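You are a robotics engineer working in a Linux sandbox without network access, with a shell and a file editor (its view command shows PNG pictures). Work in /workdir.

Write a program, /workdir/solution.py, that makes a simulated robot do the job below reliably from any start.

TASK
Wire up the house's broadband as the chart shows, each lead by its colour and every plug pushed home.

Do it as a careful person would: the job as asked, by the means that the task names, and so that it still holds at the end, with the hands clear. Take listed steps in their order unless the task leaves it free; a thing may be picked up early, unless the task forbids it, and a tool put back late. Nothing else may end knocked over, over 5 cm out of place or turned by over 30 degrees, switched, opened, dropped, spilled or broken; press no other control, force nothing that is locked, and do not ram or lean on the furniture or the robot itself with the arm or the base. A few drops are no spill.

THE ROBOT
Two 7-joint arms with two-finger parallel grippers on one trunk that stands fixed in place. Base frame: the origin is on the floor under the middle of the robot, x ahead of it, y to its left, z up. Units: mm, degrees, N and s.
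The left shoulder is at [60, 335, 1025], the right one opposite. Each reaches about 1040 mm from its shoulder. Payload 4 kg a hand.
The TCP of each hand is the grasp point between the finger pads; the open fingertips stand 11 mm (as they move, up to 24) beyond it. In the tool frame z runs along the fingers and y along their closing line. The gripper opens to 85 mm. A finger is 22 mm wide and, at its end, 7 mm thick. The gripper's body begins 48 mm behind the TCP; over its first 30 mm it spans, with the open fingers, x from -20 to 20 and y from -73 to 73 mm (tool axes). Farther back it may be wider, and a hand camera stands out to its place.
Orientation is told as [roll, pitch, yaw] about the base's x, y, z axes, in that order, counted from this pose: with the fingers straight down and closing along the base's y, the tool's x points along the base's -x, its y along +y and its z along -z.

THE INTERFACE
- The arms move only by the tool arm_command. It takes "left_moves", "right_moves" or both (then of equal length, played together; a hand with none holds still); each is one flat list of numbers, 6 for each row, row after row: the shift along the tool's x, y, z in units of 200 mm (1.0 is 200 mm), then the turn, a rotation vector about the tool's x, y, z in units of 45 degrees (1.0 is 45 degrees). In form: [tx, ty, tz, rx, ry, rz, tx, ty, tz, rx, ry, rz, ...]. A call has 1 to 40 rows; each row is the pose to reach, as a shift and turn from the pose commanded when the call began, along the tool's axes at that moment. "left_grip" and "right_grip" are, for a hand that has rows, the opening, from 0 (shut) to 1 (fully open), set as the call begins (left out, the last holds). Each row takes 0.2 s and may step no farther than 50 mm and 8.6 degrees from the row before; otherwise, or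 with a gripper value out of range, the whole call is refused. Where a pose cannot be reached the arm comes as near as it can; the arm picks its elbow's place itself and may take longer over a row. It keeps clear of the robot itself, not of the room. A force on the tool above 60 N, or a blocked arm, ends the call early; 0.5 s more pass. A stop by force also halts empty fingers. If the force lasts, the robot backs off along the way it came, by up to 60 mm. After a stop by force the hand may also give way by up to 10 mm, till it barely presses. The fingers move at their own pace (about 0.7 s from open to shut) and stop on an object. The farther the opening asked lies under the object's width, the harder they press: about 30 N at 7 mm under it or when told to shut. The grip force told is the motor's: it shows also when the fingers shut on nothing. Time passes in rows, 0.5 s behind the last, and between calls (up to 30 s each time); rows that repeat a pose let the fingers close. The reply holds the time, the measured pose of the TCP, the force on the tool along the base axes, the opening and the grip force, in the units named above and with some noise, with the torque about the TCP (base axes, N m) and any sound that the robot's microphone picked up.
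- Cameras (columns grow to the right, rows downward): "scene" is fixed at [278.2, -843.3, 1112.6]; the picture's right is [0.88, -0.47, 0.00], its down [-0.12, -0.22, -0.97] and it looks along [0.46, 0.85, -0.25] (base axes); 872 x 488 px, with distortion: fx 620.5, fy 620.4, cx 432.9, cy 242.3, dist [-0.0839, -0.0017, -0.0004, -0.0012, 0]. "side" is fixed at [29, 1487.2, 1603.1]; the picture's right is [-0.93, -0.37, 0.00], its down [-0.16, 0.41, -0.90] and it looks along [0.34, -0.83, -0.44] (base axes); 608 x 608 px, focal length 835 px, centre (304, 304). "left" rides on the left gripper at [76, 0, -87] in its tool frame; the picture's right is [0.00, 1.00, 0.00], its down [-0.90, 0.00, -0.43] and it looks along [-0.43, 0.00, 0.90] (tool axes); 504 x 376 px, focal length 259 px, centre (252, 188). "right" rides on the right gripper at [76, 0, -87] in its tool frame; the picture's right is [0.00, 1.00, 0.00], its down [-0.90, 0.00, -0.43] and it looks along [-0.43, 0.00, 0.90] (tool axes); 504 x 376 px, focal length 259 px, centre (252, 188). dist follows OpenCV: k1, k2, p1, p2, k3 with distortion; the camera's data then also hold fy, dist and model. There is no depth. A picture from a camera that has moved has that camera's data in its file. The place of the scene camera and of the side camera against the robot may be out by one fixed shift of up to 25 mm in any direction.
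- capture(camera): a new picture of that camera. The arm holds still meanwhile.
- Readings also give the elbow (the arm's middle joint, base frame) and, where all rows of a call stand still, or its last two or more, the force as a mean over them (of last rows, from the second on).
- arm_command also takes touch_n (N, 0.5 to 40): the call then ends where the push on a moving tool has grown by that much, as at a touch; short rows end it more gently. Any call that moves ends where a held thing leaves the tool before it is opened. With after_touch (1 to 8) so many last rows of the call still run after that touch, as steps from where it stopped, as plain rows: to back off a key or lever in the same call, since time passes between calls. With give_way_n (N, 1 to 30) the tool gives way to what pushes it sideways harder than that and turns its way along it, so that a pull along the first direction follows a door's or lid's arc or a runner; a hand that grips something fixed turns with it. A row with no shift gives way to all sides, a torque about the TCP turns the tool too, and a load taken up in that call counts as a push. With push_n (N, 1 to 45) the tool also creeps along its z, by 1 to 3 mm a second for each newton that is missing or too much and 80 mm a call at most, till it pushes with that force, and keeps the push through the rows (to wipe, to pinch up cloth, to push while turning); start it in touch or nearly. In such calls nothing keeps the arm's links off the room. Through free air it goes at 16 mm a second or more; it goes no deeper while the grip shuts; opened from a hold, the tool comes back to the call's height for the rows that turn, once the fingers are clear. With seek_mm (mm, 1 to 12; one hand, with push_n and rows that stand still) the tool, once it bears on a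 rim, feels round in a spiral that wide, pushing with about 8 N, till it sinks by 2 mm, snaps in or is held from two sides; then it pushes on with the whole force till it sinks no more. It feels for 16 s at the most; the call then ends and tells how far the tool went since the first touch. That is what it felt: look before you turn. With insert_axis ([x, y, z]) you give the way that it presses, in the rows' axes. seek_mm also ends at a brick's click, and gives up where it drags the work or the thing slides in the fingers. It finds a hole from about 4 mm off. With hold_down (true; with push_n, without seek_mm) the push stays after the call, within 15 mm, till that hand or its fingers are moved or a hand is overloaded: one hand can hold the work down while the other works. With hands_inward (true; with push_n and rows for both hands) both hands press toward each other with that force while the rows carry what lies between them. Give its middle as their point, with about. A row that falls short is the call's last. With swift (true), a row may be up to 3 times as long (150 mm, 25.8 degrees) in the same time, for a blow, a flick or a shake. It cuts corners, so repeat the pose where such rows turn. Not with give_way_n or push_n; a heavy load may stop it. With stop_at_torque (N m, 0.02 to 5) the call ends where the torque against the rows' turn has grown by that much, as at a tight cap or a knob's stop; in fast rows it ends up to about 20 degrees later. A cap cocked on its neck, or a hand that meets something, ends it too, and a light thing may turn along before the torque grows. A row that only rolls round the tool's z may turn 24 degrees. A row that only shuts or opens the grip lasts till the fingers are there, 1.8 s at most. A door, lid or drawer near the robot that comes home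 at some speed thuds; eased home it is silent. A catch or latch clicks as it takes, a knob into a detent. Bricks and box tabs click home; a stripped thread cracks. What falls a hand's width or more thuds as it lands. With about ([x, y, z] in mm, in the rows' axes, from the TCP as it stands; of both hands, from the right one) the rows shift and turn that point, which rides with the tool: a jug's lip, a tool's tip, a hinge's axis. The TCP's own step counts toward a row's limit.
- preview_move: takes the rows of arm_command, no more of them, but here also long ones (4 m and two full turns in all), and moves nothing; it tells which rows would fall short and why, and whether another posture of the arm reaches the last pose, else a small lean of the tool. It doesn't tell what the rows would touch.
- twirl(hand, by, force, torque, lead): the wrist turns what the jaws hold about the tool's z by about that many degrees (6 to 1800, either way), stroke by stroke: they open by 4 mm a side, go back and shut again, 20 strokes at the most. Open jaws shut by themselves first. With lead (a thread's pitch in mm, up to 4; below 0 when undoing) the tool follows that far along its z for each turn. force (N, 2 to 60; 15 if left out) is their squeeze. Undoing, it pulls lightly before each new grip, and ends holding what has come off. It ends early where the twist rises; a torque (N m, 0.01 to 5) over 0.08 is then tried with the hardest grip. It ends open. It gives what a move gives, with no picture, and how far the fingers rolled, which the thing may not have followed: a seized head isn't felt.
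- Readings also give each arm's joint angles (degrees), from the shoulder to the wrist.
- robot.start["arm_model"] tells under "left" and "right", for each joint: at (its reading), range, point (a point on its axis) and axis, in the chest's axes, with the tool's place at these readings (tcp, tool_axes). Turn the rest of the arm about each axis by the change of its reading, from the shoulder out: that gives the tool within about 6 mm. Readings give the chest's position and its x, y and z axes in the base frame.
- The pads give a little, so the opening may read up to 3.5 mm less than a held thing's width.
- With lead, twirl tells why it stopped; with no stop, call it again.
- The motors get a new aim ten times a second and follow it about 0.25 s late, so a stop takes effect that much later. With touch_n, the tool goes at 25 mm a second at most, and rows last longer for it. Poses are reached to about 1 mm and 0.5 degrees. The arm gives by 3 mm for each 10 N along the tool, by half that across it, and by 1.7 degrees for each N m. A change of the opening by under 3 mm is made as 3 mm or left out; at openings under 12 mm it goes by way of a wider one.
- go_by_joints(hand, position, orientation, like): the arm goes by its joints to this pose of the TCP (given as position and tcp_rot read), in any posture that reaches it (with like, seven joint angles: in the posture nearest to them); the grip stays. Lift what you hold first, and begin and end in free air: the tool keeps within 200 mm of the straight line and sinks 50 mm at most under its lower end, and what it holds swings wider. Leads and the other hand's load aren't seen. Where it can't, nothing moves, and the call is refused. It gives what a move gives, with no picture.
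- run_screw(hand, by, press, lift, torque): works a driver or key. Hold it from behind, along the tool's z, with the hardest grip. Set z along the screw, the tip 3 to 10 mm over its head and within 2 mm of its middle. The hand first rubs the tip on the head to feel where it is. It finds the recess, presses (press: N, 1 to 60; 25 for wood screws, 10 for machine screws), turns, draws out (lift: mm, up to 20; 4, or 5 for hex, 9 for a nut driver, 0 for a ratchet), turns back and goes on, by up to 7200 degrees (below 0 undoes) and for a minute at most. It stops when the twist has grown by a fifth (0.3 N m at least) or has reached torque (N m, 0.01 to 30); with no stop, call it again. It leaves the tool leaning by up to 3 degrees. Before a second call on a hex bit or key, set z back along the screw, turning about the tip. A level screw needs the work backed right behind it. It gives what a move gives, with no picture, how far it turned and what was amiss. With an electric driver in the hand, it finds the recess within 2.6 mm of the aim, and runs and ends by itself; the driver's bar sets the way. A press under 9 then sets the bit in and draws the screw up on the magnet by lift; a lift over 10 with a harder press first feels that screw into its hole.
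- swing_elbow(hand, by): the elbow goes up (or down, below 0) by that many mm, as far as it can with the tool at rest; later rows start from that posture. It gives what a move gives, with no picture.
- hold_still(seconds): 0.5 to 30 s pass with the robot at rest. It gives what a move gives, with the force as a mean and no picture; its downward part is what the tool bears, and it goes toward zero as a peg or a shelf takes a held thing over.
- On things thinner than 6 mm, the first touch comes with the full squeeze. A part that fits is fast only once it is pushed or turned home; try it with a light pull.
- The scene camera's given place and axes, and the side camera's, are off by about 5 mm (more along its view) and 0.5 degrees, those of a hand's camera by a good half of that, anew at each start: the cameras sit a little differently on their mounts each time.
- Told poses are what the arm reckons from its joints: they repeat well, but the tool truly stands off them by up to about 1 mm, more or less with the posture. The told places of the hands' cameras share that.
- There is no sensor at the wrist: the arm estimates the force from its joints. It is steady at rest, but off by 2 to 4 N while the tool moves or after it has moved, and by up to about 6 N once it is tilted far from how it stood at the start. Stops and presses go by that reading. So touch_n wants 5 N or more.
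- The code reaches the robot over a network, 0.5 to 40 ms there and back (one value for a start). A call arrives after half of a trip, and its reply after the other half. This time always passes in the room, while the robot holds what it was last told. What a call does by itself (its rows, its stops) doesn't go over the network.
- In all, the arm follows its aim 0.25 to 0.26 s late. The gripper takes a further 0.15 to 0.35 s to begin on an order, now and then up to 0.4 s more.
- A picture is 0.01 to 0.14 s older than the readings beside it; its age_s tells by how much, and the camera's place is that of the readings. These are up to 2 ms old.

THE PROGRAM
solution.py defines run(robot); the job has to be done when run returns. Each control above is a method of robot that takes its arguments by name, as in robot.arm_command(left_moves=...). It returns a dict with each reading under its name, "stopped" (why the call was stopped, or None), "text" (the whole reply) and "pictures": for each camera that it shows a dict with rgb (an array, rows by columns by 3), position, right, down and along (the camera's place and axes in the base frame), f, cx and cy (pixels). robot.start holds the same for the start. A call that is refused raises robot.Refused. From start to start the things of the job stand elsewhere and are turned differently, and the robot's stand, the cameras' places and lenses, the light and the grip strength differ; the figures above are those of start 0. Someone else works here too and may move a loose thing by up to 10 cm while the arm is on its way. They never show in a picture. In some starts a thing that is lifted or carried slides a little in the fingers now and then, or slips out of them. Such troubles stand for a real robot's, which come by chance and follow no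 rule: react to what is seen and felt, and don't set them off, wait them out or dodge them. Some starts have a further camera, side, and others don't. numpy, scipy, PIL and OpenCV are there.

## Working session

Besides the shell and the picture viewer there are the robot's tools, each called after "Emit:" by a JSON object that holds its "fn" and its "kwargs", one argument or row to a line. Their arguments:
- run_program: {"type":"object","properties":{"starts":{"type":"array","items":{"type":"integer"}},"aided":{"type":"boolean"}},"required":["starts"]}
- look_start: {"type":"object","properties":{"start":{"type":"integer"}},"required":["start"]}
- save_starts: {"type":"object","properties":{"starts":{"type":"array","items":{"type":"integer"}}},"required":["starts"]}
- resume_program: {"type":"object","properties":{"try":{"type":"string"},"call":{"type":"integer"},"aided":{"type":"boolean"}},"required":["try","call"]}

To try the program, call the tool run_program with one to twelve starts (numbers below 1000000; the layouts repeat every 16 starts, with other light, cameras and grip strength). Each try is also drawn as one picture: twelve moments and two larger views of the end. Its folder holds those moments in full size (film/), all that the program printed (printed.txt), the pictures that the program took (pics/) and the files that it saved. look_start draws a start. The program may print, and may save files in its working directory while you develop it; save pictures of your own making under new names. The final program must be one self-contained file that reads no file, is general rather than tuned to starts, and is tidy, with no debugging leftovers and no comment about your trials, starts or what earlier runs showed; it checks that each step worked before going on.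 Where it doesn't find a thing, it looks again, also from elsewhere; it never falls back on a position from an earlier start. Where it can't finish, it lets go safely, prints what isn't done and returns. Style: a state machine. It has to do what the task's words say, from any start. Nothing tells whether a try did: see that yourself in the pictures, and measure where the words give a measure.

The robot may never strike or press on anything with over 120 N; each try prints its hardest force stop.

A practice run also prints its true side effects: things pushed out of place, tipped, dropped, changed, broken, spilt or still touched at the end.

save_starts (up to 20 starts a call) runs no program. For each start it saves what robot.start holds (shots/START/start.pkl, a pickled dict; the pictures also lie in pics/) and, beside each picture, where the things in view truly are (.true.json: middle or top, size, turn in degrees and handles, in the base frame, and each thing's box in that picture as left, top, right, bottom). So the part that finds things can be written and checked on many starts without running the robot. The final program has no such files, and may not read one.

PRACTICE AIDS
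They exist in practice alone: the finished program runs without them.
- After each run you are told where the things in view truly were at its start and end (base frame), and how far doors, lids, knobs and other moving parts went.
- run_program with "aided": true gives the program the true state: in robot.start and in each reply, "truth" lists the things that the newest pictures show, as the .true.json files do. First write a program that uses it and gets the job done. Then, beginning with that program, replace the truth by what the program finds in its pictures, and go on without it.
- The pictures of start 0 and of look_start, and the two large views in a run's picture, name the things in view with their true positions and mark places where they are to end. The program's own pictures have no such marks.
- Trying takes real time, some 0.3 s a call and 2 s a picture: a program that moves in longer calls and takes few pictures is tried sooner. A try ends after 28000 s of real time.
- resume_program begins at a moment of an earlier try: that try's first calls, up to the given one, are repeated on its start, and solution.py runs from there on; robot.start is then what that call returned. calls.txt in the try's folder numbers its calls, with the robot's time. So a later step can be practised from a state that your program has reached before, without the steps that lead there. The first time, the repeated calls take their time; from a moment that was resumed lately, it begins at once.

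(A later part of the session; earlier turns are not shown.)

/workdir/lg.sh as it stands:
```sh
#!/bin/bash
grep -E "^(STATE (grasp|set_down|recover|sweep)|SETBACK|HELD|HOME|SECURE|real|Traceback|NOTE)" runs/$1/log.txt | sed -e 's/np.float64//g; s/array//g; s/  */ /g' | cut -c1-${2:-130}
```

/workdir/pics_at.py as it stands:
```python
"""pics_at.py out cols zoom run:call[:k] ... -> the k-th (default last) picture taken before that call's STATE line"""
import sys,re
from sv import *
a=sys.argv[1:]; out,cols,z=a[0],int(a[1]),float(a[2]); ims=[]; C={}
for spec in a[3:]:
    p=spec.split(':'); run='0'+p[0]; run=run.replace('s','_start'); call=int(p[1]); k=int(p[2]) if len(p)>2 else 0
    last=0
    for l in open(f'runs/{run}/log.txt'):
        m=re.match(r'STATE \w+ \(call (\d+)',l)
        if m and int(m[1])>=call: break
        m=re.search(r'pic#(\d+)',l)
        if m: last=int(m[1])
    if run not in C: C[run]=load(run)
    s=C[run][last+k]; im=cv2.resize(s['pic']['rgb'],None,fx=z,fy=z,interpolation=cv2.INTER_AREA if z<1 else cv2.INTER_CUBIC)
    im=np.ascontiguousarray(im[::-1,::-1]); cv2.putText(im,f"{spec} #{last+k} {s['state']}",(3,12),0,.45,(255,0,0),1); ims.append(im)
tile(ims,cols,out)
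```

```bash
cd /workdir && cat src/p2_board.py src/p3_plugs.py
```

```text
@dataclass
class Board:
    """The row of sockets: its middle, and the yaw of the way into them."""
    middle: np.ndarray
    yaw: float

    @property
    def inward(self):
        return heading(self.yaw)

    @property
    def left(self):
        return heading(self.yaw + 90)

    @property
    def table(self):
        return self.middle[2] - SOCKET_HEIGHT

    def socket(self, index):
        return self.middle + np.multiply.outer(SOCKET_OFFSETS[index], self.left)

    def place(self, depth, offset, height):
        """The point so far behind the boxes' face, left of their middle and above the table."""
        return self.middle + depth * self.inward + offset * self.left + (height - SOCKET_HEIGHT) * UP

    def local(self, points):
        """The reverse of place."""
        return (np.asarray(points) - self.middle) @ turn(0, 0, self.yaw) + SOCKET_HEIGHT * UP

    def blocks(self, points, margin):
        """Whether any of the points lies within the margin of the boxes or of their board."""
        depth, offset, height = self.local(points).T
        in_row = (depth > 1.5 - margin) & (depth < BOX_DEPTH + 10 + margin)
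        in_boxes = (abs(offset) < BOX_HALF_LENGTH + margin) & (height < BOX_HEIGHT + margin)
        in_board = (abs(offset) < BOARD_HALF_LENGTH + margin) & (height < BOARD_HEIGHT + margin)
        return np.any(in_row & (in_boxes | in_board))

    def open_table(self, points):
        """Whether the points lie over the table before or beside the board."""
        depth, offset, _ = np.moveaxis(self.local(points), -1, 0)
        return (depth > -170) & (abs(offset) < 620) & (depth < np.where(abs(offset) < BOARD_HALF_LENGTH + 10, -10, 280))


def match_socket(view, grey, board, index, reach):
    """Match quality and pixel of a socket's dark hole, sought within reach of its expected place."""
    pitch = 0.25
    down, across = np.arange(-36, 37) * pitch, np.arange(-45, 46) * pitch
    if index in ROUND_SOCKETS:
        frame = np.hypot(down[:, None], across[None]) > 3.6
    else:
        frame = (abs(down[:, None]) > 5.0) | (abs(across[None]) > 7.0)
    centre = board.socket(index)
    blur = max(0.6, np.linalg.norm(centre - view.position) / view.focal)
    template = cv2.GaussianBlur(frame.astype(np.float32), (0, 0), blur / pitch)
    margin = int(reach / pitch)
    rows, columns = np.arange(-36 - margin, 37 + margin) * pitch, np.arange(-45 - margin, 46 + margin) * pitch
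    patch = view.sample(grey, grid(centre, rows, UP, columns, board.left))
    scores = cv2.matchTemplate(patch, template, cv2.TM_CCOEFF_NORMED)
    _, best, _, (column, row) = cv2.minMaxLoc(scores)
    if not (0 < row < 2 * margin and 0 < column < 2 * margin):
        return 0.0, None
    shift = []
    for place, (before, after) in ((row, scores[[row - 1, row + 1], column]),
                                   (column, scores[row, [column - 1, column + 1]])):
        shift.append((place - margin + 0.5 * (after - before) / max(2 * best - before - after, 1e-6)) * pitch)
    return best, view.project(centre + shift[0] * UP + shift[1] * board.left)


def sight_sockets(view, board, reach, quality=0.88):
    """(picture, socket, pixel) for each socket that shows clearly."""
    grey = view.grey()
    size = np.array(grey.shape[::-1])
    sightings = []
    for index in range(len(SOCKET_OFFSETS)):
        expected = view.project(board.socket(index))
        if np.all(expected > 12) and np.all(expected < size - 12):
            score, pixel = match_socket(view, grey, board, index, reach)
            if score > quality:
                sightings.append((view.picture, index, pixel))
    return sightings


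def find_board(view):
    """Search a picture for the row of dark holes; None if it doesn't show."""
    shade = np.log(view.grey() + 8)
    holes = np.clip(cv2.GaussianBlur(shade, (0, 0), 3.5) - cv2.GaussianBlur(shade, (0, 0), 1.3), -0.1, 0.2)
    start = np.array([0.0, 0.0, TABLE_GUESS + SOCKET_HEIGHT])
    depths, offsets = np.arange(500, 900, 1.5), np.arange(-250, 250, 1.5)
    guesses = []
    for yaw in np.arange(-20, 20.1, 0.75):
        left = heading(yaw + 90)
        places = grid(start, depths, heading(yaw), offsets, left)
        total = sum(view.sample(holes, places + offset * left) for offset in SOCKET_OFFSETS)
        peaks = np.argwhere((total == cv2.dilate(total, np.ones((7, 7)))) & (total > 0.7 * total.max()))
        guesses += [(total[row, column], Board(places[row, column], yaw)) for row, column in peaks]
    guesses.sort(key=lambda guess: -guess[0])
    counted = [(len(sight_sockets(view, board, 5.0, 0.8)), board) for _, board in guesses[:20]]
    count, board = max(counted, key=lambda pair: pair[0], default=(0, None))
    return board if count >= 6 else None


def adjust(sightings, board, mount):
    """The board's pose and the camera's mounting error that best explain the sighted sockets."""
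    pictures = list({id(picture): picture for picture, _, _ in sightings}.values())
    seen = [[(index, pixel) for source, index, pixel in sightings if source is picture] for picture in pictures]
    seen = [(np.array([index for index, _ in pairs]), np.array([pixel for _, pixel in pairs])) for pairs in seen]

    def errors(values):
        trial = Board(values[:3], values[3])
        sways = values[10:].reshape(-1, 3)
        parts = [values[4:10] / [3, 3, 6, 0.35, 0.35, 0.35], [(trial.table - TABLE_GUESS) / 3], sways.ravel() / 0.25]
        for picture, (indices, pixels), sway in zip(pictures, seen, sways):
            miss = (View(picture, values[4:10]).project(trial.socket(indices) + sway) - pixels).ravel() / 0.25
            parts.append(miss / (1 + (miss / 3) ** 2) ** 0.25)
        return np.concatenate(parts)

    values = least_squares(errors, np.r_[board.middle, board.yaw, mount, np.zeros(3 * len(pictures))]).x
    return Board(values[:3], values[3]), values[4:10]


# Plugs, in their own frame: origin in the middle of the body, x toward the tip, z up.
BODY_HALF = np.array([15.1, 7.75, 6.5])
BARREL_RADIUS = 6.4
BOOT_END = -27.4
CABLE_RADIUS = 2.3
ROUND_COLOUR = "black"


def ring(x, radius, count=16):
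    angles = np.linspace(0, 2 * np.pi, count, endpoint=False)
    return np.stack([np.full(count, x), radius * np.cos(angles), radius * np.sin(angles)], axis=1)


def cuboid(low, high):
    return np.array(list(itertools.product(*zip(low, high))), float)


def plug_parts(colour):
    """Corner points of the convex parts that show in the plug's colour: body, boot, start of the lead."""
    if colour == ROUND_COLOUR:
        body = np.vstack([ring(side * (BODY_HALF[0] - 0.2), BARREL_RADIUS, 20) for side in (-1, 1)])
    else:
        body = np.vstack([cuboid(-half, half) for half in BODY_HALF - 1.9 + 1.9 * np.eye(3)])
    boot = np.vstack([ring(-BODY_HALF[0], 5.1, 12), ring(BOOT_END, CABLE_RADIUS, 12)])
    lead = np.vstack([ring(BOOT_END, CABLE_RADIUS, 8), ring(BOOT_END - 12, CABLE_RADIUS, 8)])
    return body, boot, lead


def nose_length(colour):
    return 10.0 if colour == ROUND_COLOUR else 12.5


@dataclass
class Plug:
    colour: str
    centre: np.ndarray
    yaw: float
    pitch: float = 0.0
    roll: float = 0.0
    quality: float = 0.0

    @property
    def rotation(self):
        return turn(self.roll, self.pitch, self.yaw)

    def points(self, local):
        return self.centre + np.asarray(local) @ self.rotation.T

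    def lowest(self):
        return self.points(plug_parts(self.colour)[0])[:, 2].min()

    def lies_flat(self, table):
        upright = self.colour == ROUND_COLOUR or abs(wrap(self.roll, 180)) < 12
        return upright and self.lowest() < table + 1.2 and abs(self.pitch) < 2.5

    def widest_grip(self):
        """The most that the shut fingers can read on this plug as it lies."""
        tilted = max(abs(self.pitch), abs(wrap(self.roll, 90)) / 2) > 6
        return 14.5 if self.colour == ROUND_COLOUR else 21.5 if tilted else 17.5


def tip_reach(opening):
    """How far the fingertips stand beyond the TCP: they swing forward as they shut."""
    return 11.0 + 13.0 * (1 - (max(opening - 10.0, 0.0) / 75.0) ** 2)


def gripper_parts(opening):
    """Corner points, in the tool frame, of convex parts that enclose the fingers and their links."""
    tip, gap = tip_reach(opening), opening / 2
    parts = []
    for side in (-1, 1):
        pad = cuboid([-11, gap, tip - 38], [11, gap + 7.5, tip])
        back = np.vstack([cuboid([-9, gap + 6, tip - 12], [9, gap + 9, tip - 12]),
                          cuboid([-14, gap + 2, tip - 44], [14, gap + 19, tip - 36])])
        outer_links = np.vstack([cuboid([-14, gap + 3, tip - 54], [14, gap + 29, tip - 44]),
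                                 cuboid([-14, 5, -92], [14, 55 + 0.43 * gap, -60])])
        inner_link = np.vstack([cuboid([-20, gap + 2, tip - 50], [20, gap + 13, tip - 38]),
                                cuboid([-20, 5, -92], [20, 30, -70])])
        parts += [part * [1, side, 1] for part in (pad, back, outer_links, inner_link)]
    return parts + [cuboid([-30, -42, -140], [30, 42, -74])]


def fill_hulls(view, parts, margin=0):
    """The pixels that these convex parts cover."""
    mask = np.zeros(view.rgb.shape[:2], np.uint8)
    for part in parts:
        ahead = part[(part - view.position) @ view.axes[:, 2] > 5]
        if len(ahead) >= 3:
            pixels = np.clip(view.project(ahead), -4000, 4000)
            cv2.fillConvexPoly(mask, cv2.convexHull(np.round(pixels * 8).astype(np.int32)), 1, shift=3)
    return cv2.dilate(mask, np.ones((2 * margin + 1, 2 * margin + 1), np.uint8)) > 0


class Sight:
    """A view sorted by the leads' colours, each from 0 to 1, with the table's colour as the neutral one."""

    def __init__(self, view, board, gripper):
        self.view, self.board = view, board
        self.fingers = fill_hulls(view, gripper, 1)
        self.boxes = fill_hulls(view, [board.place(0, 0, 0) + cuboid(
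            [0, -BOX_HALF_LENGTH, 0], [BOX_DEPTH, BOX_HALF_LENGTH, BOX_HEIGHT]) @ turn(0, 0, board.yaw).T], 1)
        image = cv2.GaussianBlur(view.rgb.astype(np.float32), (0, 0), 0.5)
        rows, columns = np.mgrid[0:image.shape[0]:4, 0:image.shape[1]:4]
        free = ~(self.fingers | self.boxes)[rows, columns]
        table = free & board.open_table(view.at_height(np.dstack([columns, rows]), board.table))
        neutral = np.median(image[rows, columns][table if table.sum() > 200 else free], axis=0)
        red, green, blue = np.moveaxis(image / neutral, -1, 0)
        self.colours = {
            "green": step((green - red) / (green + 0.06), 0.1, 0.48) * step(green - blue, -0.04, 0.03),
            "blue": step((blue - red) / (blue + 0.06), 0.18, 0.6) * step(blue - green, 0.03, 0.12),
            "yellow": step((green - blue) / (green + 0.06), 0.26, 0.56) * step(red - green, -0.12, -0.03),
        }
        coloured = cv2.dilate(sum(self.colours.values()), np.ones((3, 3)))
        self.colours["black"] = step((red + green + blue) / 3, 0.56, 0.34) * step(coloured, 0.8, 0.4)
        self.clutter = (np.min([red, green, blue], axis=0) < 0.66) & ~(self.fingers | self.boxes)

    def telling(self, plug):
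        """Pixels that can tell whether the plug is there. The boxes are dark, and may hide a plug beside them."""
        others = sum(mask for name, mask in self.colours.items() if name not in (plug.colour, ROUND_COLOUR))
        hidden = self.fingers | (others > 0.5)
        if plug.colour == ROUND_COLOUR or self.board.local(plug.centre)[0] > -15:
            hidden |= self.boxes
        return ~hidden

    def from_above(self, colour, xs, ys, height):
        hidden = cv2.dilate((self.fingers | self.boxes).astype(np.uint8), np.ones((7, 7), np.uint8))
        places = grid([0, 0, self.board.table + height], xs, [1, 0, 0], ys, [0, 1, 0])
        return self.view.sample((self.colours[colour] * (1 - hidden)).astype(np.float32), places)


def distance_outside(pixels, corners):
    """Signed distance of pixels from the convex hull of the corners; negative inside."""
    hull = corners[cv2.convexHull(corners.astype(np.float32), returnPoints=False)[:, 0]]
    edges = np.roll(hull, -1, axis=0) - hull
    normals = edges[:, ::-1] * [1, -1] / np.maximum(np.linalg.norm(edges, axis=1, keepdims=True), 1e-9)
    return (pixels @ normals.T - (hull * normals).sum(axis=1)).max(axis=1)


def fit_plug(sights, plug, prior, rounds=((7.0, 1.5), (3.5, 0.4))):
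    """Move the plug until its outline matches the pictures.

    prior(plug) gives what else is known, as errors in standard deviations.
    Each round is the margin looked at around the plug, and the softness of its outline, in mm.
    """
    parts = plug_parts(plug.colour)

    def as_plug(values):
        return Plug(plug.colour, values[:3], *values[3:])

    def cover(trial, view, pixels, soft):
        outside = np.min([distance_outside(pixels, view.project(trial.points(part))) for part in parts], axis=0)
        return 0.5 - 0.5 * np.tanh(outside / soft)

    values = np.r_[plug.centre, plug.yaw, plug.pitch, plug.roll]
    for margin, softness in rounds:
        patches = []
        for sight in sights:
            scale = sight.view.focal / np.linalg.norm(values[:3] - sight.view.position)
            near = fill_hulls(sight.view, [as_plug(values).points(np.vstack(parts[:2]))], int(margin * scale) + 1)
            rows, columns = np.nonzero(near & sight.telling(plug))
            keep = (rows + columns) % (2 if len(rows) > 2500 else 1) == 0
            soft = max(softness * scale, 0.9)
            mask = cv2.GaussianBlur(sight.colours[plug.colour], (0, 0), max(0.8 * soft - 0.5, 0.3))
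            if len(rows) > 30:
                patches.append((sight.view, np.stack([columns, rows], axis=1)[keep].astype(float),
                                mask[rows, columns][keep], soft))
        if not patches:
            return Plug(plug.colour, plug.centre, plug.yaw)

        def errors(trial_values):
            trial = as_plug(trial_values)
            misses = [cover(trial, view, pixels, soft) - seen for view, pixels, seen, soft in patches]
            return np.concatenate(misses + [np.asarray(prior(trial), float)])

        start = values
        values = start + least_squares(lambda change: errors(start + change - 100), np.full(6, 100.0),
                                       diff_step=5e-4, x_scale=[1, 1, 1, 3, 3, 6], ftol=2e-3, max_nfev=15).x - 100
    result = as_plug(values)
    pairs = [(cover(result, view, pixels, soft), seen) for view, pixels, seen, soft in patches]
    result.quality = min(np.minimum(*pair).sum() / max(np.maximum(*pair).sum(), 1.0) for pair in pairs)
    return result


def lying(table, give=1.0):
    """Prior for a plug that rests on the table, or a little over it on another lead."""
    def prior(plug):
        lift = plug.lowest() - table
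        roll = plug.roll if plug.colour == ROUND_COLOUR else wrap(plug.roll, 90)
        return [lift / (give if lift > 0 else 0.5), plug.pitch / (3 * give), roll / (8 * give)]
    return prior


def lying_flat(table):
    """Prior for a plug that is known to rest flat on the table."""
    def prior(plug):
        return [(plug.centre[2] - table - BODY_HALF[2]) / 0.01, plug.pitch / 0.03, plug.roll / 0.03]
    return prior


def plug_templates(pitch):
    """Top views of a plug at each yaw: positive on body and lead, negative beside and ahead of them."""
    x, y = np.meshgrid(*[np.arange(-42, 42.1, pitch)] * 2, indexing="ij")
    for yaw in range(0, 360, 10):
        along, across, _ = np.moveaxis(np.dstack([x, y, 0 * x]) @ turn(0, 0, yaw), -1, 0)
        across = abs(across)
        zones = ((0.75, (abs(along) < 12) & (across < 5.5)),
                 (0.25, (along > -38) & (along < -14) & (across < 2)),
                 (-0.35, (along > 22) & (along < 34) & (across < 9)),
                 (-0.35, (along > -38) & (along < -22) & (across > 6) & (across < 12)),
                 (-0.35, (abs(along) < 14) & (across > 13) & (across < 19)))
        yield yaw, sum(weight * zone / zone.sum() for weight, zone in zones).astype(np.float32)


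def find_plugs(sight, colour, low, high):
    """The plugs of that colour that lie within these (x, y) bounds, the clearest first."""
    pitch = 1.5
    xs, ys = np.arange(low[0] - 45, high[0] + 45, pitch), np.arange(low[1] - 45, high[1] + 45, pitch)
    top = sight.from_above(colour, xs, ys, 7.0)
    yaws, templates = zip(*plug_templates(pitch))
    scores = np.stack([cv2.filter2D(top, -1, template, borderType=cv2.BORDER_CONSTANT) for template in templates])
    best = scores.max(axis=0)
    best[:30], best[-30:], best[:, :30], best[:, -30:] = 0, 0, 0, 0
    peaks = np.argwhere((best == cv2.dilate(best, np.ones((17, 17)))) & (best > 0.5))
    table, plugs = sight.board.table, []
    for row, column in sorted(peaks, key=lambda peak: -best[tuple(peak)])[:5]:
        centre = np.array([xs[row], ys[column], table + BODY_HALF[2]])
        depth, offset, _ = sight.board.local(centre)
        if depth > 0 and abs(offset) < BOX_HALF_LENGTH:
            continue
        plug = fit_plug([sight], Plug(colour, centre, yaws[scores[:, row, column].argmax()]), lying(table))
        if plug.quality > 0.55 and all(np.linalg.norm(plug.centre - other.centre) > 12 for other in plugs):
            plugs.append(plug)
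    return sorted(plugs, key=lambda plug: -plug.quality)


def distinct(plugs):
    """The clearest sighting of each plug, the clearest plug first."""
    ranked = sorted(plugs, key=lambda plug: -plug.quality)
    return [plug for rank, plug in enumerate(ranked)
            if all(np.linalg.norm(plug.centre - other.centre) > 20 for other in ranked[:rank])]


def credible(plugs, count):
    """The clearest plugs, as many as there should be, and those that are nearly as clear."""
    return plugs[:count] + [plug for plug in plugs[count:] if plug.quality > 0.85 * plugs[count - 1].quality]


def find_stretches(sight, colour, near, reach):
    """Straight stretches of the lead that lie in the open, as (middle, yaw toward near)."""
    pitch = 1.5
    xs, ys = (np.arange(middle - reach, middle + reach, pitch) for middle in near[:2])
    own = sight.from_above(colour, xs, ys, CABLE_RADIUS)
    anything = np.max([sight.from_above(name, xs, ys, CABLE_RADIUS) for name in sight.colours], axis=0)
    x, y = np.meshgrid(*[np.arange(-21, 21.1, pitch)] * 2, indexing="ij")
    scores = []
    for yaw in range(0, 180, 10):
        along, across, _ = np.moveaxis(abs(np.dstack([x, y, 0 * x]) @ turn(0, 0, yaw)), -1, 0)
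        line, flanks = (along < 16) & (across < 1.2), (along < 12) & (across > 5.5) & (across < 19)
        scores.append(cv2.filter2D(own, -1, line / line.sum()) - 5 * cv2.filter2D(anything, -1, flanks / flanks.sum()))
    best = np.max(scores, axis=0)
    stretches = []
    for row, column in np.argwhere((best == cv2.dilate(best, np.ones((11, 11)))) & (best > 0.6)):
        middle = np.array([xs[row], ys[column], sight.board.table + CABLE_RADIUS])
        yaw = 10.0 * np.argmax([score[row, column] for score in scores])
        if sight.board.open_table(middle):
            stretches.append((middle, yaw if heading(yaw) @ (near - middle) > 0 else yaw - 180))
    return stretches


def touching(sight, first, second):
    """Whether two leads touch or cross on the table."""
    board = sight.board
    places = grid(board.place(0, 0, 4), np.arange(-180, 260, 1.5), board.inward, np.arange(-640, 640, 1.5), board.left)
    hidden = cv2.dilate((sight.fingers | sight.boxes).astype(np.uint8), np.ones((9, 9), np.uint8))
    masks = [cv2.dilate(sight.view.sample(sight.colours[colour] * (1 - hidden), places), np.ones((4, 4))) > 0.6
             for colour in (first, second)]
    return (masks[0] & masks[1] & board.open_table(places)).sum() > 3


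def read_chart(sight):
    """Each colour's two sockets as the chart draws them, or None if it can't be made out.

    The chart shows the sockets in their true order, so the coloured lines that hang from them
    name the square sockets from left to right. The one lead with round plugs joins the round ones.
    """
    board = sight.board
    plane = grid(board.place(260, 0, 0), np.arange(110, 330, 2.0), UP, np.arange(400, -400, -1.0), board.left)
    names = [name for name in sight.colours if name != ROUND_COLOUR]
    drawn = [sight.view.sample(sight.colours[name] * ~sight.fingers, plane) for name in names]
    votes = Counter()
    for row in np.stack([cv2.GaussianBlur(mask, (0, 0), 1.0) > 0.3 for mask in drawn], axis=1):
        starts = np.argwhere(row[:, 1:] & ~row[:, :-1])
        order = tuple(starts[np.argsort(starts[:, 1]), 0])
        if sorted(order) == sorted(2 * list(range(len(names)))):
            votes[order] += 1
    if not votes or max(votes.values()) < max(5, 0.8 * sum(votes.values())):
        return None
    order = max(votes, key=votes.get)
    wiring = {name: [socket for socket, line in zip(SQUARE_SOCKETS, order) if names[line] == name] for name in names}
    return {**wiring, ROUND_COLOUR: list(ROUND_SOCKETS)}
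```

```bash
cd /workdir && cat src/dev.py; ls
```

```text
# ---------------- development logging ----------------
import pickle, time as _time, traceback
np.set_printoptions(suppress=True, precision=1, linewidth=200)
CAP = 800
_LOG = open("log.txt", "w"); _S = []; _T = {}
def log(*a):
    print(*a, file=_LOG, flush=True)
_cmd = Hand.command
def _command(self, rows, opening=None, **options):
    _cmd(self, rows, opening, **options)
    _T["n"] = _T.get("n", 0) + 1
    r = self.reply; p = self.pose
    heard = [l for l in r["text"].split("\n") if l.startswith(("heard", "the "))]
    log(f"   [{r['time_s']}] {self.name[0]} n{len(rows)} {p.position} y{p.yaw:.1f} p{p.pitch:.1f} l{p.lean:.1f} F{self.reading('force')} w{self.opening} j{self.reading('joint angles').round().astype(int) if len(rows) > 5 else ''}",
        options or "", (r["stopped"] or "")[:90], heard or "")
Hand.command = _command
_view = Hand.view
def _v(self):
    r = self.robot.capture(camera=self.name); v = View(r["pictures"][self.name], self.mount)
    _T["truth"] = r.get("truth")
    _S.append(dict(pic={k: x for k, x in v.picture.items()}, mount=self.mount.copy(), hand=self.name, pose=(self.pose.position, *self.pose.angles), w=self.opening,
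                   board=self.board and (self.board.middle, self.board.yaw), truth=r.get("truth"), state=_T.get("state"), fits=[]))
    v.dev = len(_S) - 1
    log(f"   pic#{v.dev} ({r.get('taken')})")
    return v
Hand.view = _v
_fit = fit_plug
def fit_plug(sights, plug, prior, *a, **k):
    q = _fit(sights, plug, prior, *a, **k)
    for s in sights: _S[s.view.dev]["fits"].append((q.colour, q.centre, q.yaw, q.pitch, q.roll, q.quality))
    T = [t for t in (_T.get("truth") or []) if t["name"] == q.colour + " plug"]
    t = min(T, key=lambda t: np.linalg.norm(t["centre"] - q.centre)) if T else None
    log(f"      fit{[s.view.dev for s in sights]} {q.colour} {q.centre} y{q.yaw:.1f} p{q.pitch:.1f} r{q.roll:.1f} q{q.quality:.2f}",
        t and f"| true {t['centre']} y{wrap(t['yaw'] + 90):.0f} t{t['tilt']} h{t['foot_top_z'][1] - t['foot_top_z'][0]:.0f}")
    return q
def dump():
    for s in _S:
        if "rgb" in s["pic"] and not isinstance(s["pic"]["rgb"], bytes):
            s["pic"] = dict(s["pic"], rgb=cv2.imencode(".png", s["pic"]["rgb"])[1].tobytes())
    pickle.dump(_S, open("sights.pkl", "wb"))
if "Job" in globals():
    def _wrap(name):
        f = getattr(Job, name)
        def g(self):
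            _T["state"] = name; log(f"STATE {name} (call {_T.get('calls', 0)})", f"{self.lead} s{self.socket} {self.grasp_plan.plug.centre} y{wrap(self.grasp_plan.plug.yaw):.0f} p{self.grasp_plan.plug.pitch:.0f} r{self.grasp_plan.plug.roll:.0f} hold{HOLDS.index(self.grasp_plan.hold)} hp{self.grasp_plan.pose.pitch} sw{wrap(self.grasp_plan.pose.yaw - self.grasp_plan.plug.yaw, 180):.0f} l{self.grasp_plan.pose.lean} {'back' * self.grasp_plan.backward} {'move' * self.only_move}" if name in ("inspect", "grasp") else "", f"t{self.hand.reply['time_s']:.0f}")
            if self.hand.reply['time_s'] - _T.setdefault("t0", self.hand.reply['time_s']) > CAP and name != "finish":
                log("NOTE cap"); return State.FINISH
            try:
                return f(self)
            except Setback as e:
                log("SETBACK", e); raise
        g.__name__ = name
        setattr(Job, name, g)
    for _n in State:
        if _n is not State.DONE: _wrap(_n.name.lower())
    _run = run
    def run(robot):
        t = _time.time()
        for m in ("arm_command", "capture", "go_by_joints"):
            def _c(f=getattr(robot, m)):
                def g(*a, **k):
                    _T["calls"] = _T.get("calls", 0) + 1
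                    return f(*a, **k)
                return g
            try: setattr(robot, m, _c())
            except Exception as e: log("no count", e)
        try: _run(robot)
        except Exception: log(traceback.format_exc()); raise
        finally: dump(); log("real", _time.time() - t)
__pycache__
ba0.py
build.sh
kin.py
lg.sh
lib0.py
mont.py
pics
pics_at.py
runs
seg.sh
shots
sol.py
solution.py
src
src_008
src_009
src_010
src_011
src_013
start0
sv.py
t_bias.py
t_board.py
t_col.py
t_cross.py
t_dim.py
t_drag.py
t_flat.py
t_held.py
t_held2.py
t_hp.py
t_hp2.py
t_ins.py
t_map.py
t_mask.py
t_names.py
t_plan.py
t_plug.py
t_seat.py
t_seat2.py
t_shape.py
t_side.py
t_two.py
t_w.py
tu.py
view
vis.py
```

```bash
cd /workdir && ls shots/9/pics; ./lg.sh 013_start73 170 | head -90; ls runs/013_start73 runs/013_start73/film
```

```text
000_left.json
000_left.png
000_left.true.json
000_right.json
000_right.png
000_right.true.json
000_scene.json
000_scene.png
000_scene.true.json
000_side.json
000_side.png
000_side.true.json
STATE grasp (call 37) black s2 [713.4 331.3 746.9] y-37 p1 r-8 hold0 hp-18 sw0 l0 t69
HELD black [-1.5 1.8 -1.1] -9.0 0.9
HOME black short -0.6 [14.6 1.6 0.5]
STATE grasp (call 64) black s1 [740.4 310. 747.1] y24 p-1 r0 hold1 hp-14 sw0 l-17 t104
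HELD black [-1.7 1.5 -1.2] -5.7 0.93
HOME black short 0.4 [10.3 1.4 0.4]
STATE grasp (call 87) yellow s3 [568.6 171.2 758. ] y11 p-8 r-3 hold2 hp-18 sw-0 l0 t134
HELD yellow [5.5 1.7 4. ] 17.5 0.91
SETBACK the plug has slid in the fingers
STATE recover (call 92) t143
STATE set_down (call 92) t143
STATE grasp (call 116) yellow s3 [634.2 246.6 745.6] y20 p-0 r0 hold0 hp-18 sw0 l0 t180
STATE set_down (call 119) t185
STATE grasp (call 143) yellow s3 [590.8 -18.3 746.7] y-29 p5 r1 hold0 hp-14 sw0 l0 t225
STATE set_down (call 146) t230
STATE grasp (call 170) yellow s3 [627.7 212.7 749.2] y25 p9 r0 hold0 hp-10 sw-0 l0 t270
STATE set_down (call 173) t275
SETBACK the left hand stopped 25 mm off its aim
STATE recover (call 178) t286
STATE grasp (call 200) yellow s3 [592.7 -11.3 749. ] y-26 p10 r0 hold0 hp-10 sw0 l0 t316
STATE set_down (call 204) t322
STATE grasp (call 229) yellow s3 [631.8 204.3 748.9] y22 p10 r-2 hold0 hp-10 sw-0 l0 t362
STATE set_down (call 232) t367
STATE grasp (call 257) yellow s3 [589.5 -28.6 747.4] y-34 p7 r1 hold0 hp-10 sw0 l0 t404
STATE set_down (call 261) t411
STATE grasp (call 285) yellow s3 [628.8 213.3 747.5] y25 p8 r0 hold0 hp-10 sw0 l0 t448
STATE set_down (call 288) t453
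SETBACK the left hand stopped 25 mm off its aim
STATE recover (call 293) t463
STATE grasp (call 315) yellow s3 [592.5 -12.1 747.9] y-25 p9 r1 hold0 hp-10 sw0 l0 t495
STATE set_down (call 318) t500
STATE grasp (call 332) green s5 [ 800.9 -358.5 745.7] y-3 p-0 r-0 hold0 hp-18 sw0 l0 t524
HELD green [ 0.3 -0.7 0.2] -0.1 0.91
HOME green short -1.1 [12.1 -1.3 0. ]
STATE grasp (call 355) green s6 [ 615.1 -268.3 745.7] y-39 p-0 r-0 hold0 hp-18 sw0 l0 t554
HELD green [ 0.7 -0.3 0.5] 0.7 0.86
HOME green short -1.7 [11.8 -0.6 0.2]
STATE grasp (call 378) blue s4 [ 680.2 -455. 745.7] y11 p-0 r-0 hold0 hp-18 sw0 l0 t582
HELD blue [-0.1 -0.4 -0. ] -0.7 0.96
HOME blue short -0.3 [10.6 -0.3 -0.8]
STATE grasp (call 402) blue s7 [ 573.6 -210.9 745.7] y-36 p-0 r-0 hold0 hp-18 sw0 l0 t614
HELD blue [ 0.6 -0.3 0.5] 0.5 0.87
HOME blue short -2.2 [14.5 -0.7 -0.3]
STATE grasp (call 442) yellow s3 [633.6 204.7 747.4] y22 p9 r0 hold1 hp-10 sw-0 l0 t667
STATE set_down (call 446) t673
STATE grasp (call 470) yellow s3 [584.6 -14.5 751.3] y-30 p11 r-1 hold0 hp-10 sw0 l0 t707
STATE set_down (call 473) t712
STATE grasp (call 497) yellow s3 [630.1 213.3 749. ] y25 p10 r-1 hold0 hp-10 sw0 l0 t749
STATE set_down (call 500) t753
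STATE grasp (call 525) yellow s3 [593.7 -5. 748.2] y-24 p9 r-0 hold0 hp-10 sw0 l0 t796
STATE set_down (call 528) t801
NOTE cap
real 1761.7603228092194
runs/013_start73:
calls.txt
film
film.png
log.txt
pics
printed.txt
sights.pkl
solution.py

runs/013_start73/film:
00_0s.png
01_34s.png
02_73s.png
03_99s.png
04_147s.png
05_190s.png
06_268s.png
07_336s.png
08_461s.png
09_573s.png
10_747s.png
11_807s.png
```

```bash
cd /workdir && ./lg.sh 011_start57 170 | head -90; cat t_drag.py
```

```text
STATE grasp (call 37) black s2 [713.5 329.6 745.6] y-37 p0 r0 hold0 hp-18 sw0 l0 t70
HELD black [-0.3 0.5 -0.2] -0.8 0.97
HOME black short -0.9 [9.8 0.8 0.9]
SETBACK there is no room to take the plug
STATE recover (call 68) t108
SETBACK neither a plug nor its cable can be had
STATE recover (call 74) t117
SETBACK the plug is no longer where it was seen
STATE recover (call 82) t129
SETBACK neither a plug nor its cable can be had
STATE recover (call 88) t139
SETBACK the plug is no longer where it was seen
STATE recover (call 96) t152
SETBACK neither a plug nor its cable can be had
STATE recover (call 102) t162
STATE grasp (call 112) yellow s3 [643. 282.5 745.6] y32 p-0 r0 hold2 hp-10 sw0 l0 t177
HELD yellow [-0.4 0.3 -0.2] 2.8 0.96
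HOME yellow short -2.2 [14.4 0.9 0.3]
STATE grasp (call 137) yellow s0 [618.2 270.5 745.6] y47 p-0 r-0 hold0 hp-18 sw0 l0 t208
HELD yellow [0.9 0.2 0.6] -1.9 0.82
HOME yellow short -1.7 [11.8 0.2 -0.5]
STATE grasp (call 163) green s5 [ 800.7 -359.2 745.2] y-4 p-0 r-0 hold0 hp-18 sw0 l0 t244
HELD green [ 0.2 -0.6 0.1] -2.0 0.88
HOME green short -1.4 [14.9 0.1 -0.8]
STATE grasp (call 190) green s6 [ 653.4 -289.5 745.2] y-39 p0 r0 hold1 hp-23 sw0 l0 t277
HELD green [ 0.4 -0.1 0.3] 2.1 0.78
HOME green short -1.8 [14.6 -0.7 -0.1]
STATE grasp (call 216) blue s4 [ 680.1 -455.1 745.2] y11 p-0 r-0 hold0 hp-18 sw0 l0 t307
HELD blue [ 0.9 -0.4 0.6] -5.3 0.91
HOME blue short -0.5 [14.5 -0.8 0.9]
STATE grasp (call 249) blue s7 [ 583.9 -237.3 745.2] y-43 p-0 r-0 hold0 hp-18 sw0 l0 t351
HELD blue [ 0.6 -0.8 0.5] 1.6 0.79
HOME blue short -2.3 [10.9 -0.9 0.3]
SECURE blue 7 16.0 [ 655.3 -224.4 807.2]
SECURED blue 7 [ 655.5 -224.3 807.1]
SECURE green 6 16.0 [ 654.4 -152.5 806.9]
SECURED green 6 [ 654.9 -152.1 806.6]
SECURE green 5 16.0 [655. -77.7 807.8]
SECURED green 5 [655.3 -77.2 807.9]
SECURE blue 4 16.0 [655.6 -27.3 807.2]
SECURED blue 4 [656.1 -27.3 807.5]
SECURE yellow 3 16.0 [655.8 22.8 807.3]
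SECURED yellow 3 [656.4 22.4 807.2]
SECURE black 2 12.8 [655.7 72.8 807.5]
SECURED black 2 [655.9 72.5 807.5]
SECURE yellow 0 16.0 [655.4 225.6 808.1]
SECURED yellow 0 [655.7 225.4 808. ]
real 1208.1395645141602
from sv import *
import sys,glob,re
from multiprocessing import Pool
def one(r):
    S=load(r[5:]); out=[]
    groups=[]; prev=None
    for i,s in enumerate(S):
        if s['state']=='survey':
            if prev==i-1 and S[prev]['hand']==s['hand']: groups[-1].append(i)
            else: groups.append([i])
            prev=i
    L=open(r+'/log.txt').read()
    order=list(dict.fromkeys(re.findall(r'STATE inspect \(call \d+\) (\w+)',L)))
    for hand,pair in (('left',('yellow','black')),('right',('green','blue'))):
        G=[g for g in groups if S[g[0]]['hand']==hand][:3]
        other=[c for c in order if c in pair][-1]
        P=[]
        for g in G:
            f=[]
            for i in g[:2]:
                si=sight(S[i])[0]; low,high=si.board.middle[:2]+[[-190,-660],[340,660]]
                f=distinct(f+find_plugs(si,other,low,high))
            P.append([p for p in f if p.quality>0.66][:2])
        d=[max([min([np.linalg.norm(p.centre-q.centre) for q in P[0]],default=-1) for p in X],default=-1) for X in P[1:]]
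        out.append(f"{other[:3]} n{[len(x) for x in P]} {np.round(d).astype(int)}")
    return f"L{int(r.split('start')[1])%16:2d} {r[5:]} "+' | '.join(out)
if __name__=='__main__':
    R=sorted(glob.glob('runs/011_*')+glob.glob('runs/013_*'))
    with Pool(6) as p: print('\n'.join(sorted(p.map(one,R))))
```

```bash
cd /workdir && grep -n "pic#" runs/013_start73/log.txt | head -40 | tr '\n' ' '; python3 pics_at.py view/a.png 2 1.6 13s73:30 13s73:33 13s73:56 13s73:58 13s73:80 13s73:82
```

```text
4:   pic#0 () 6:   pic#1 () 8:   pic#2 () 10:   pic#3 () 12:   pic#4 () 14:   pic#5 () 17:   pic#6 () 19:   pic#7 () 21:   pic#8 () 23:   pic#9 () 25:   pic#10 () 27:   pic#11 () 30:   pic#12 () 33:   pic#13 () 40:   pic#14 () 49:   pic#15 () 52:   pic#16 () 62:   pic#17 () 88:   pic#18 () 92:   pic#19 () 98:   pic#20 () 101:   pic#21 () 109:   pic#22 () 130:   pic#23 () 136:   pic#24 () 143:   pic#25 () 146:   pic#26 () 154:   pic#27 () 167:   pic#28 () 171:   pic#29 () 175:   pic#30 () 177:   pic#31 () 179:   pic#32 () 183:   pic#33 () 187:   pic#34 () 191:   pic#35 () 197:   pic#36 () 200:   pic#37 () 215:   pic#38 () 219:   pic#39 () 
```

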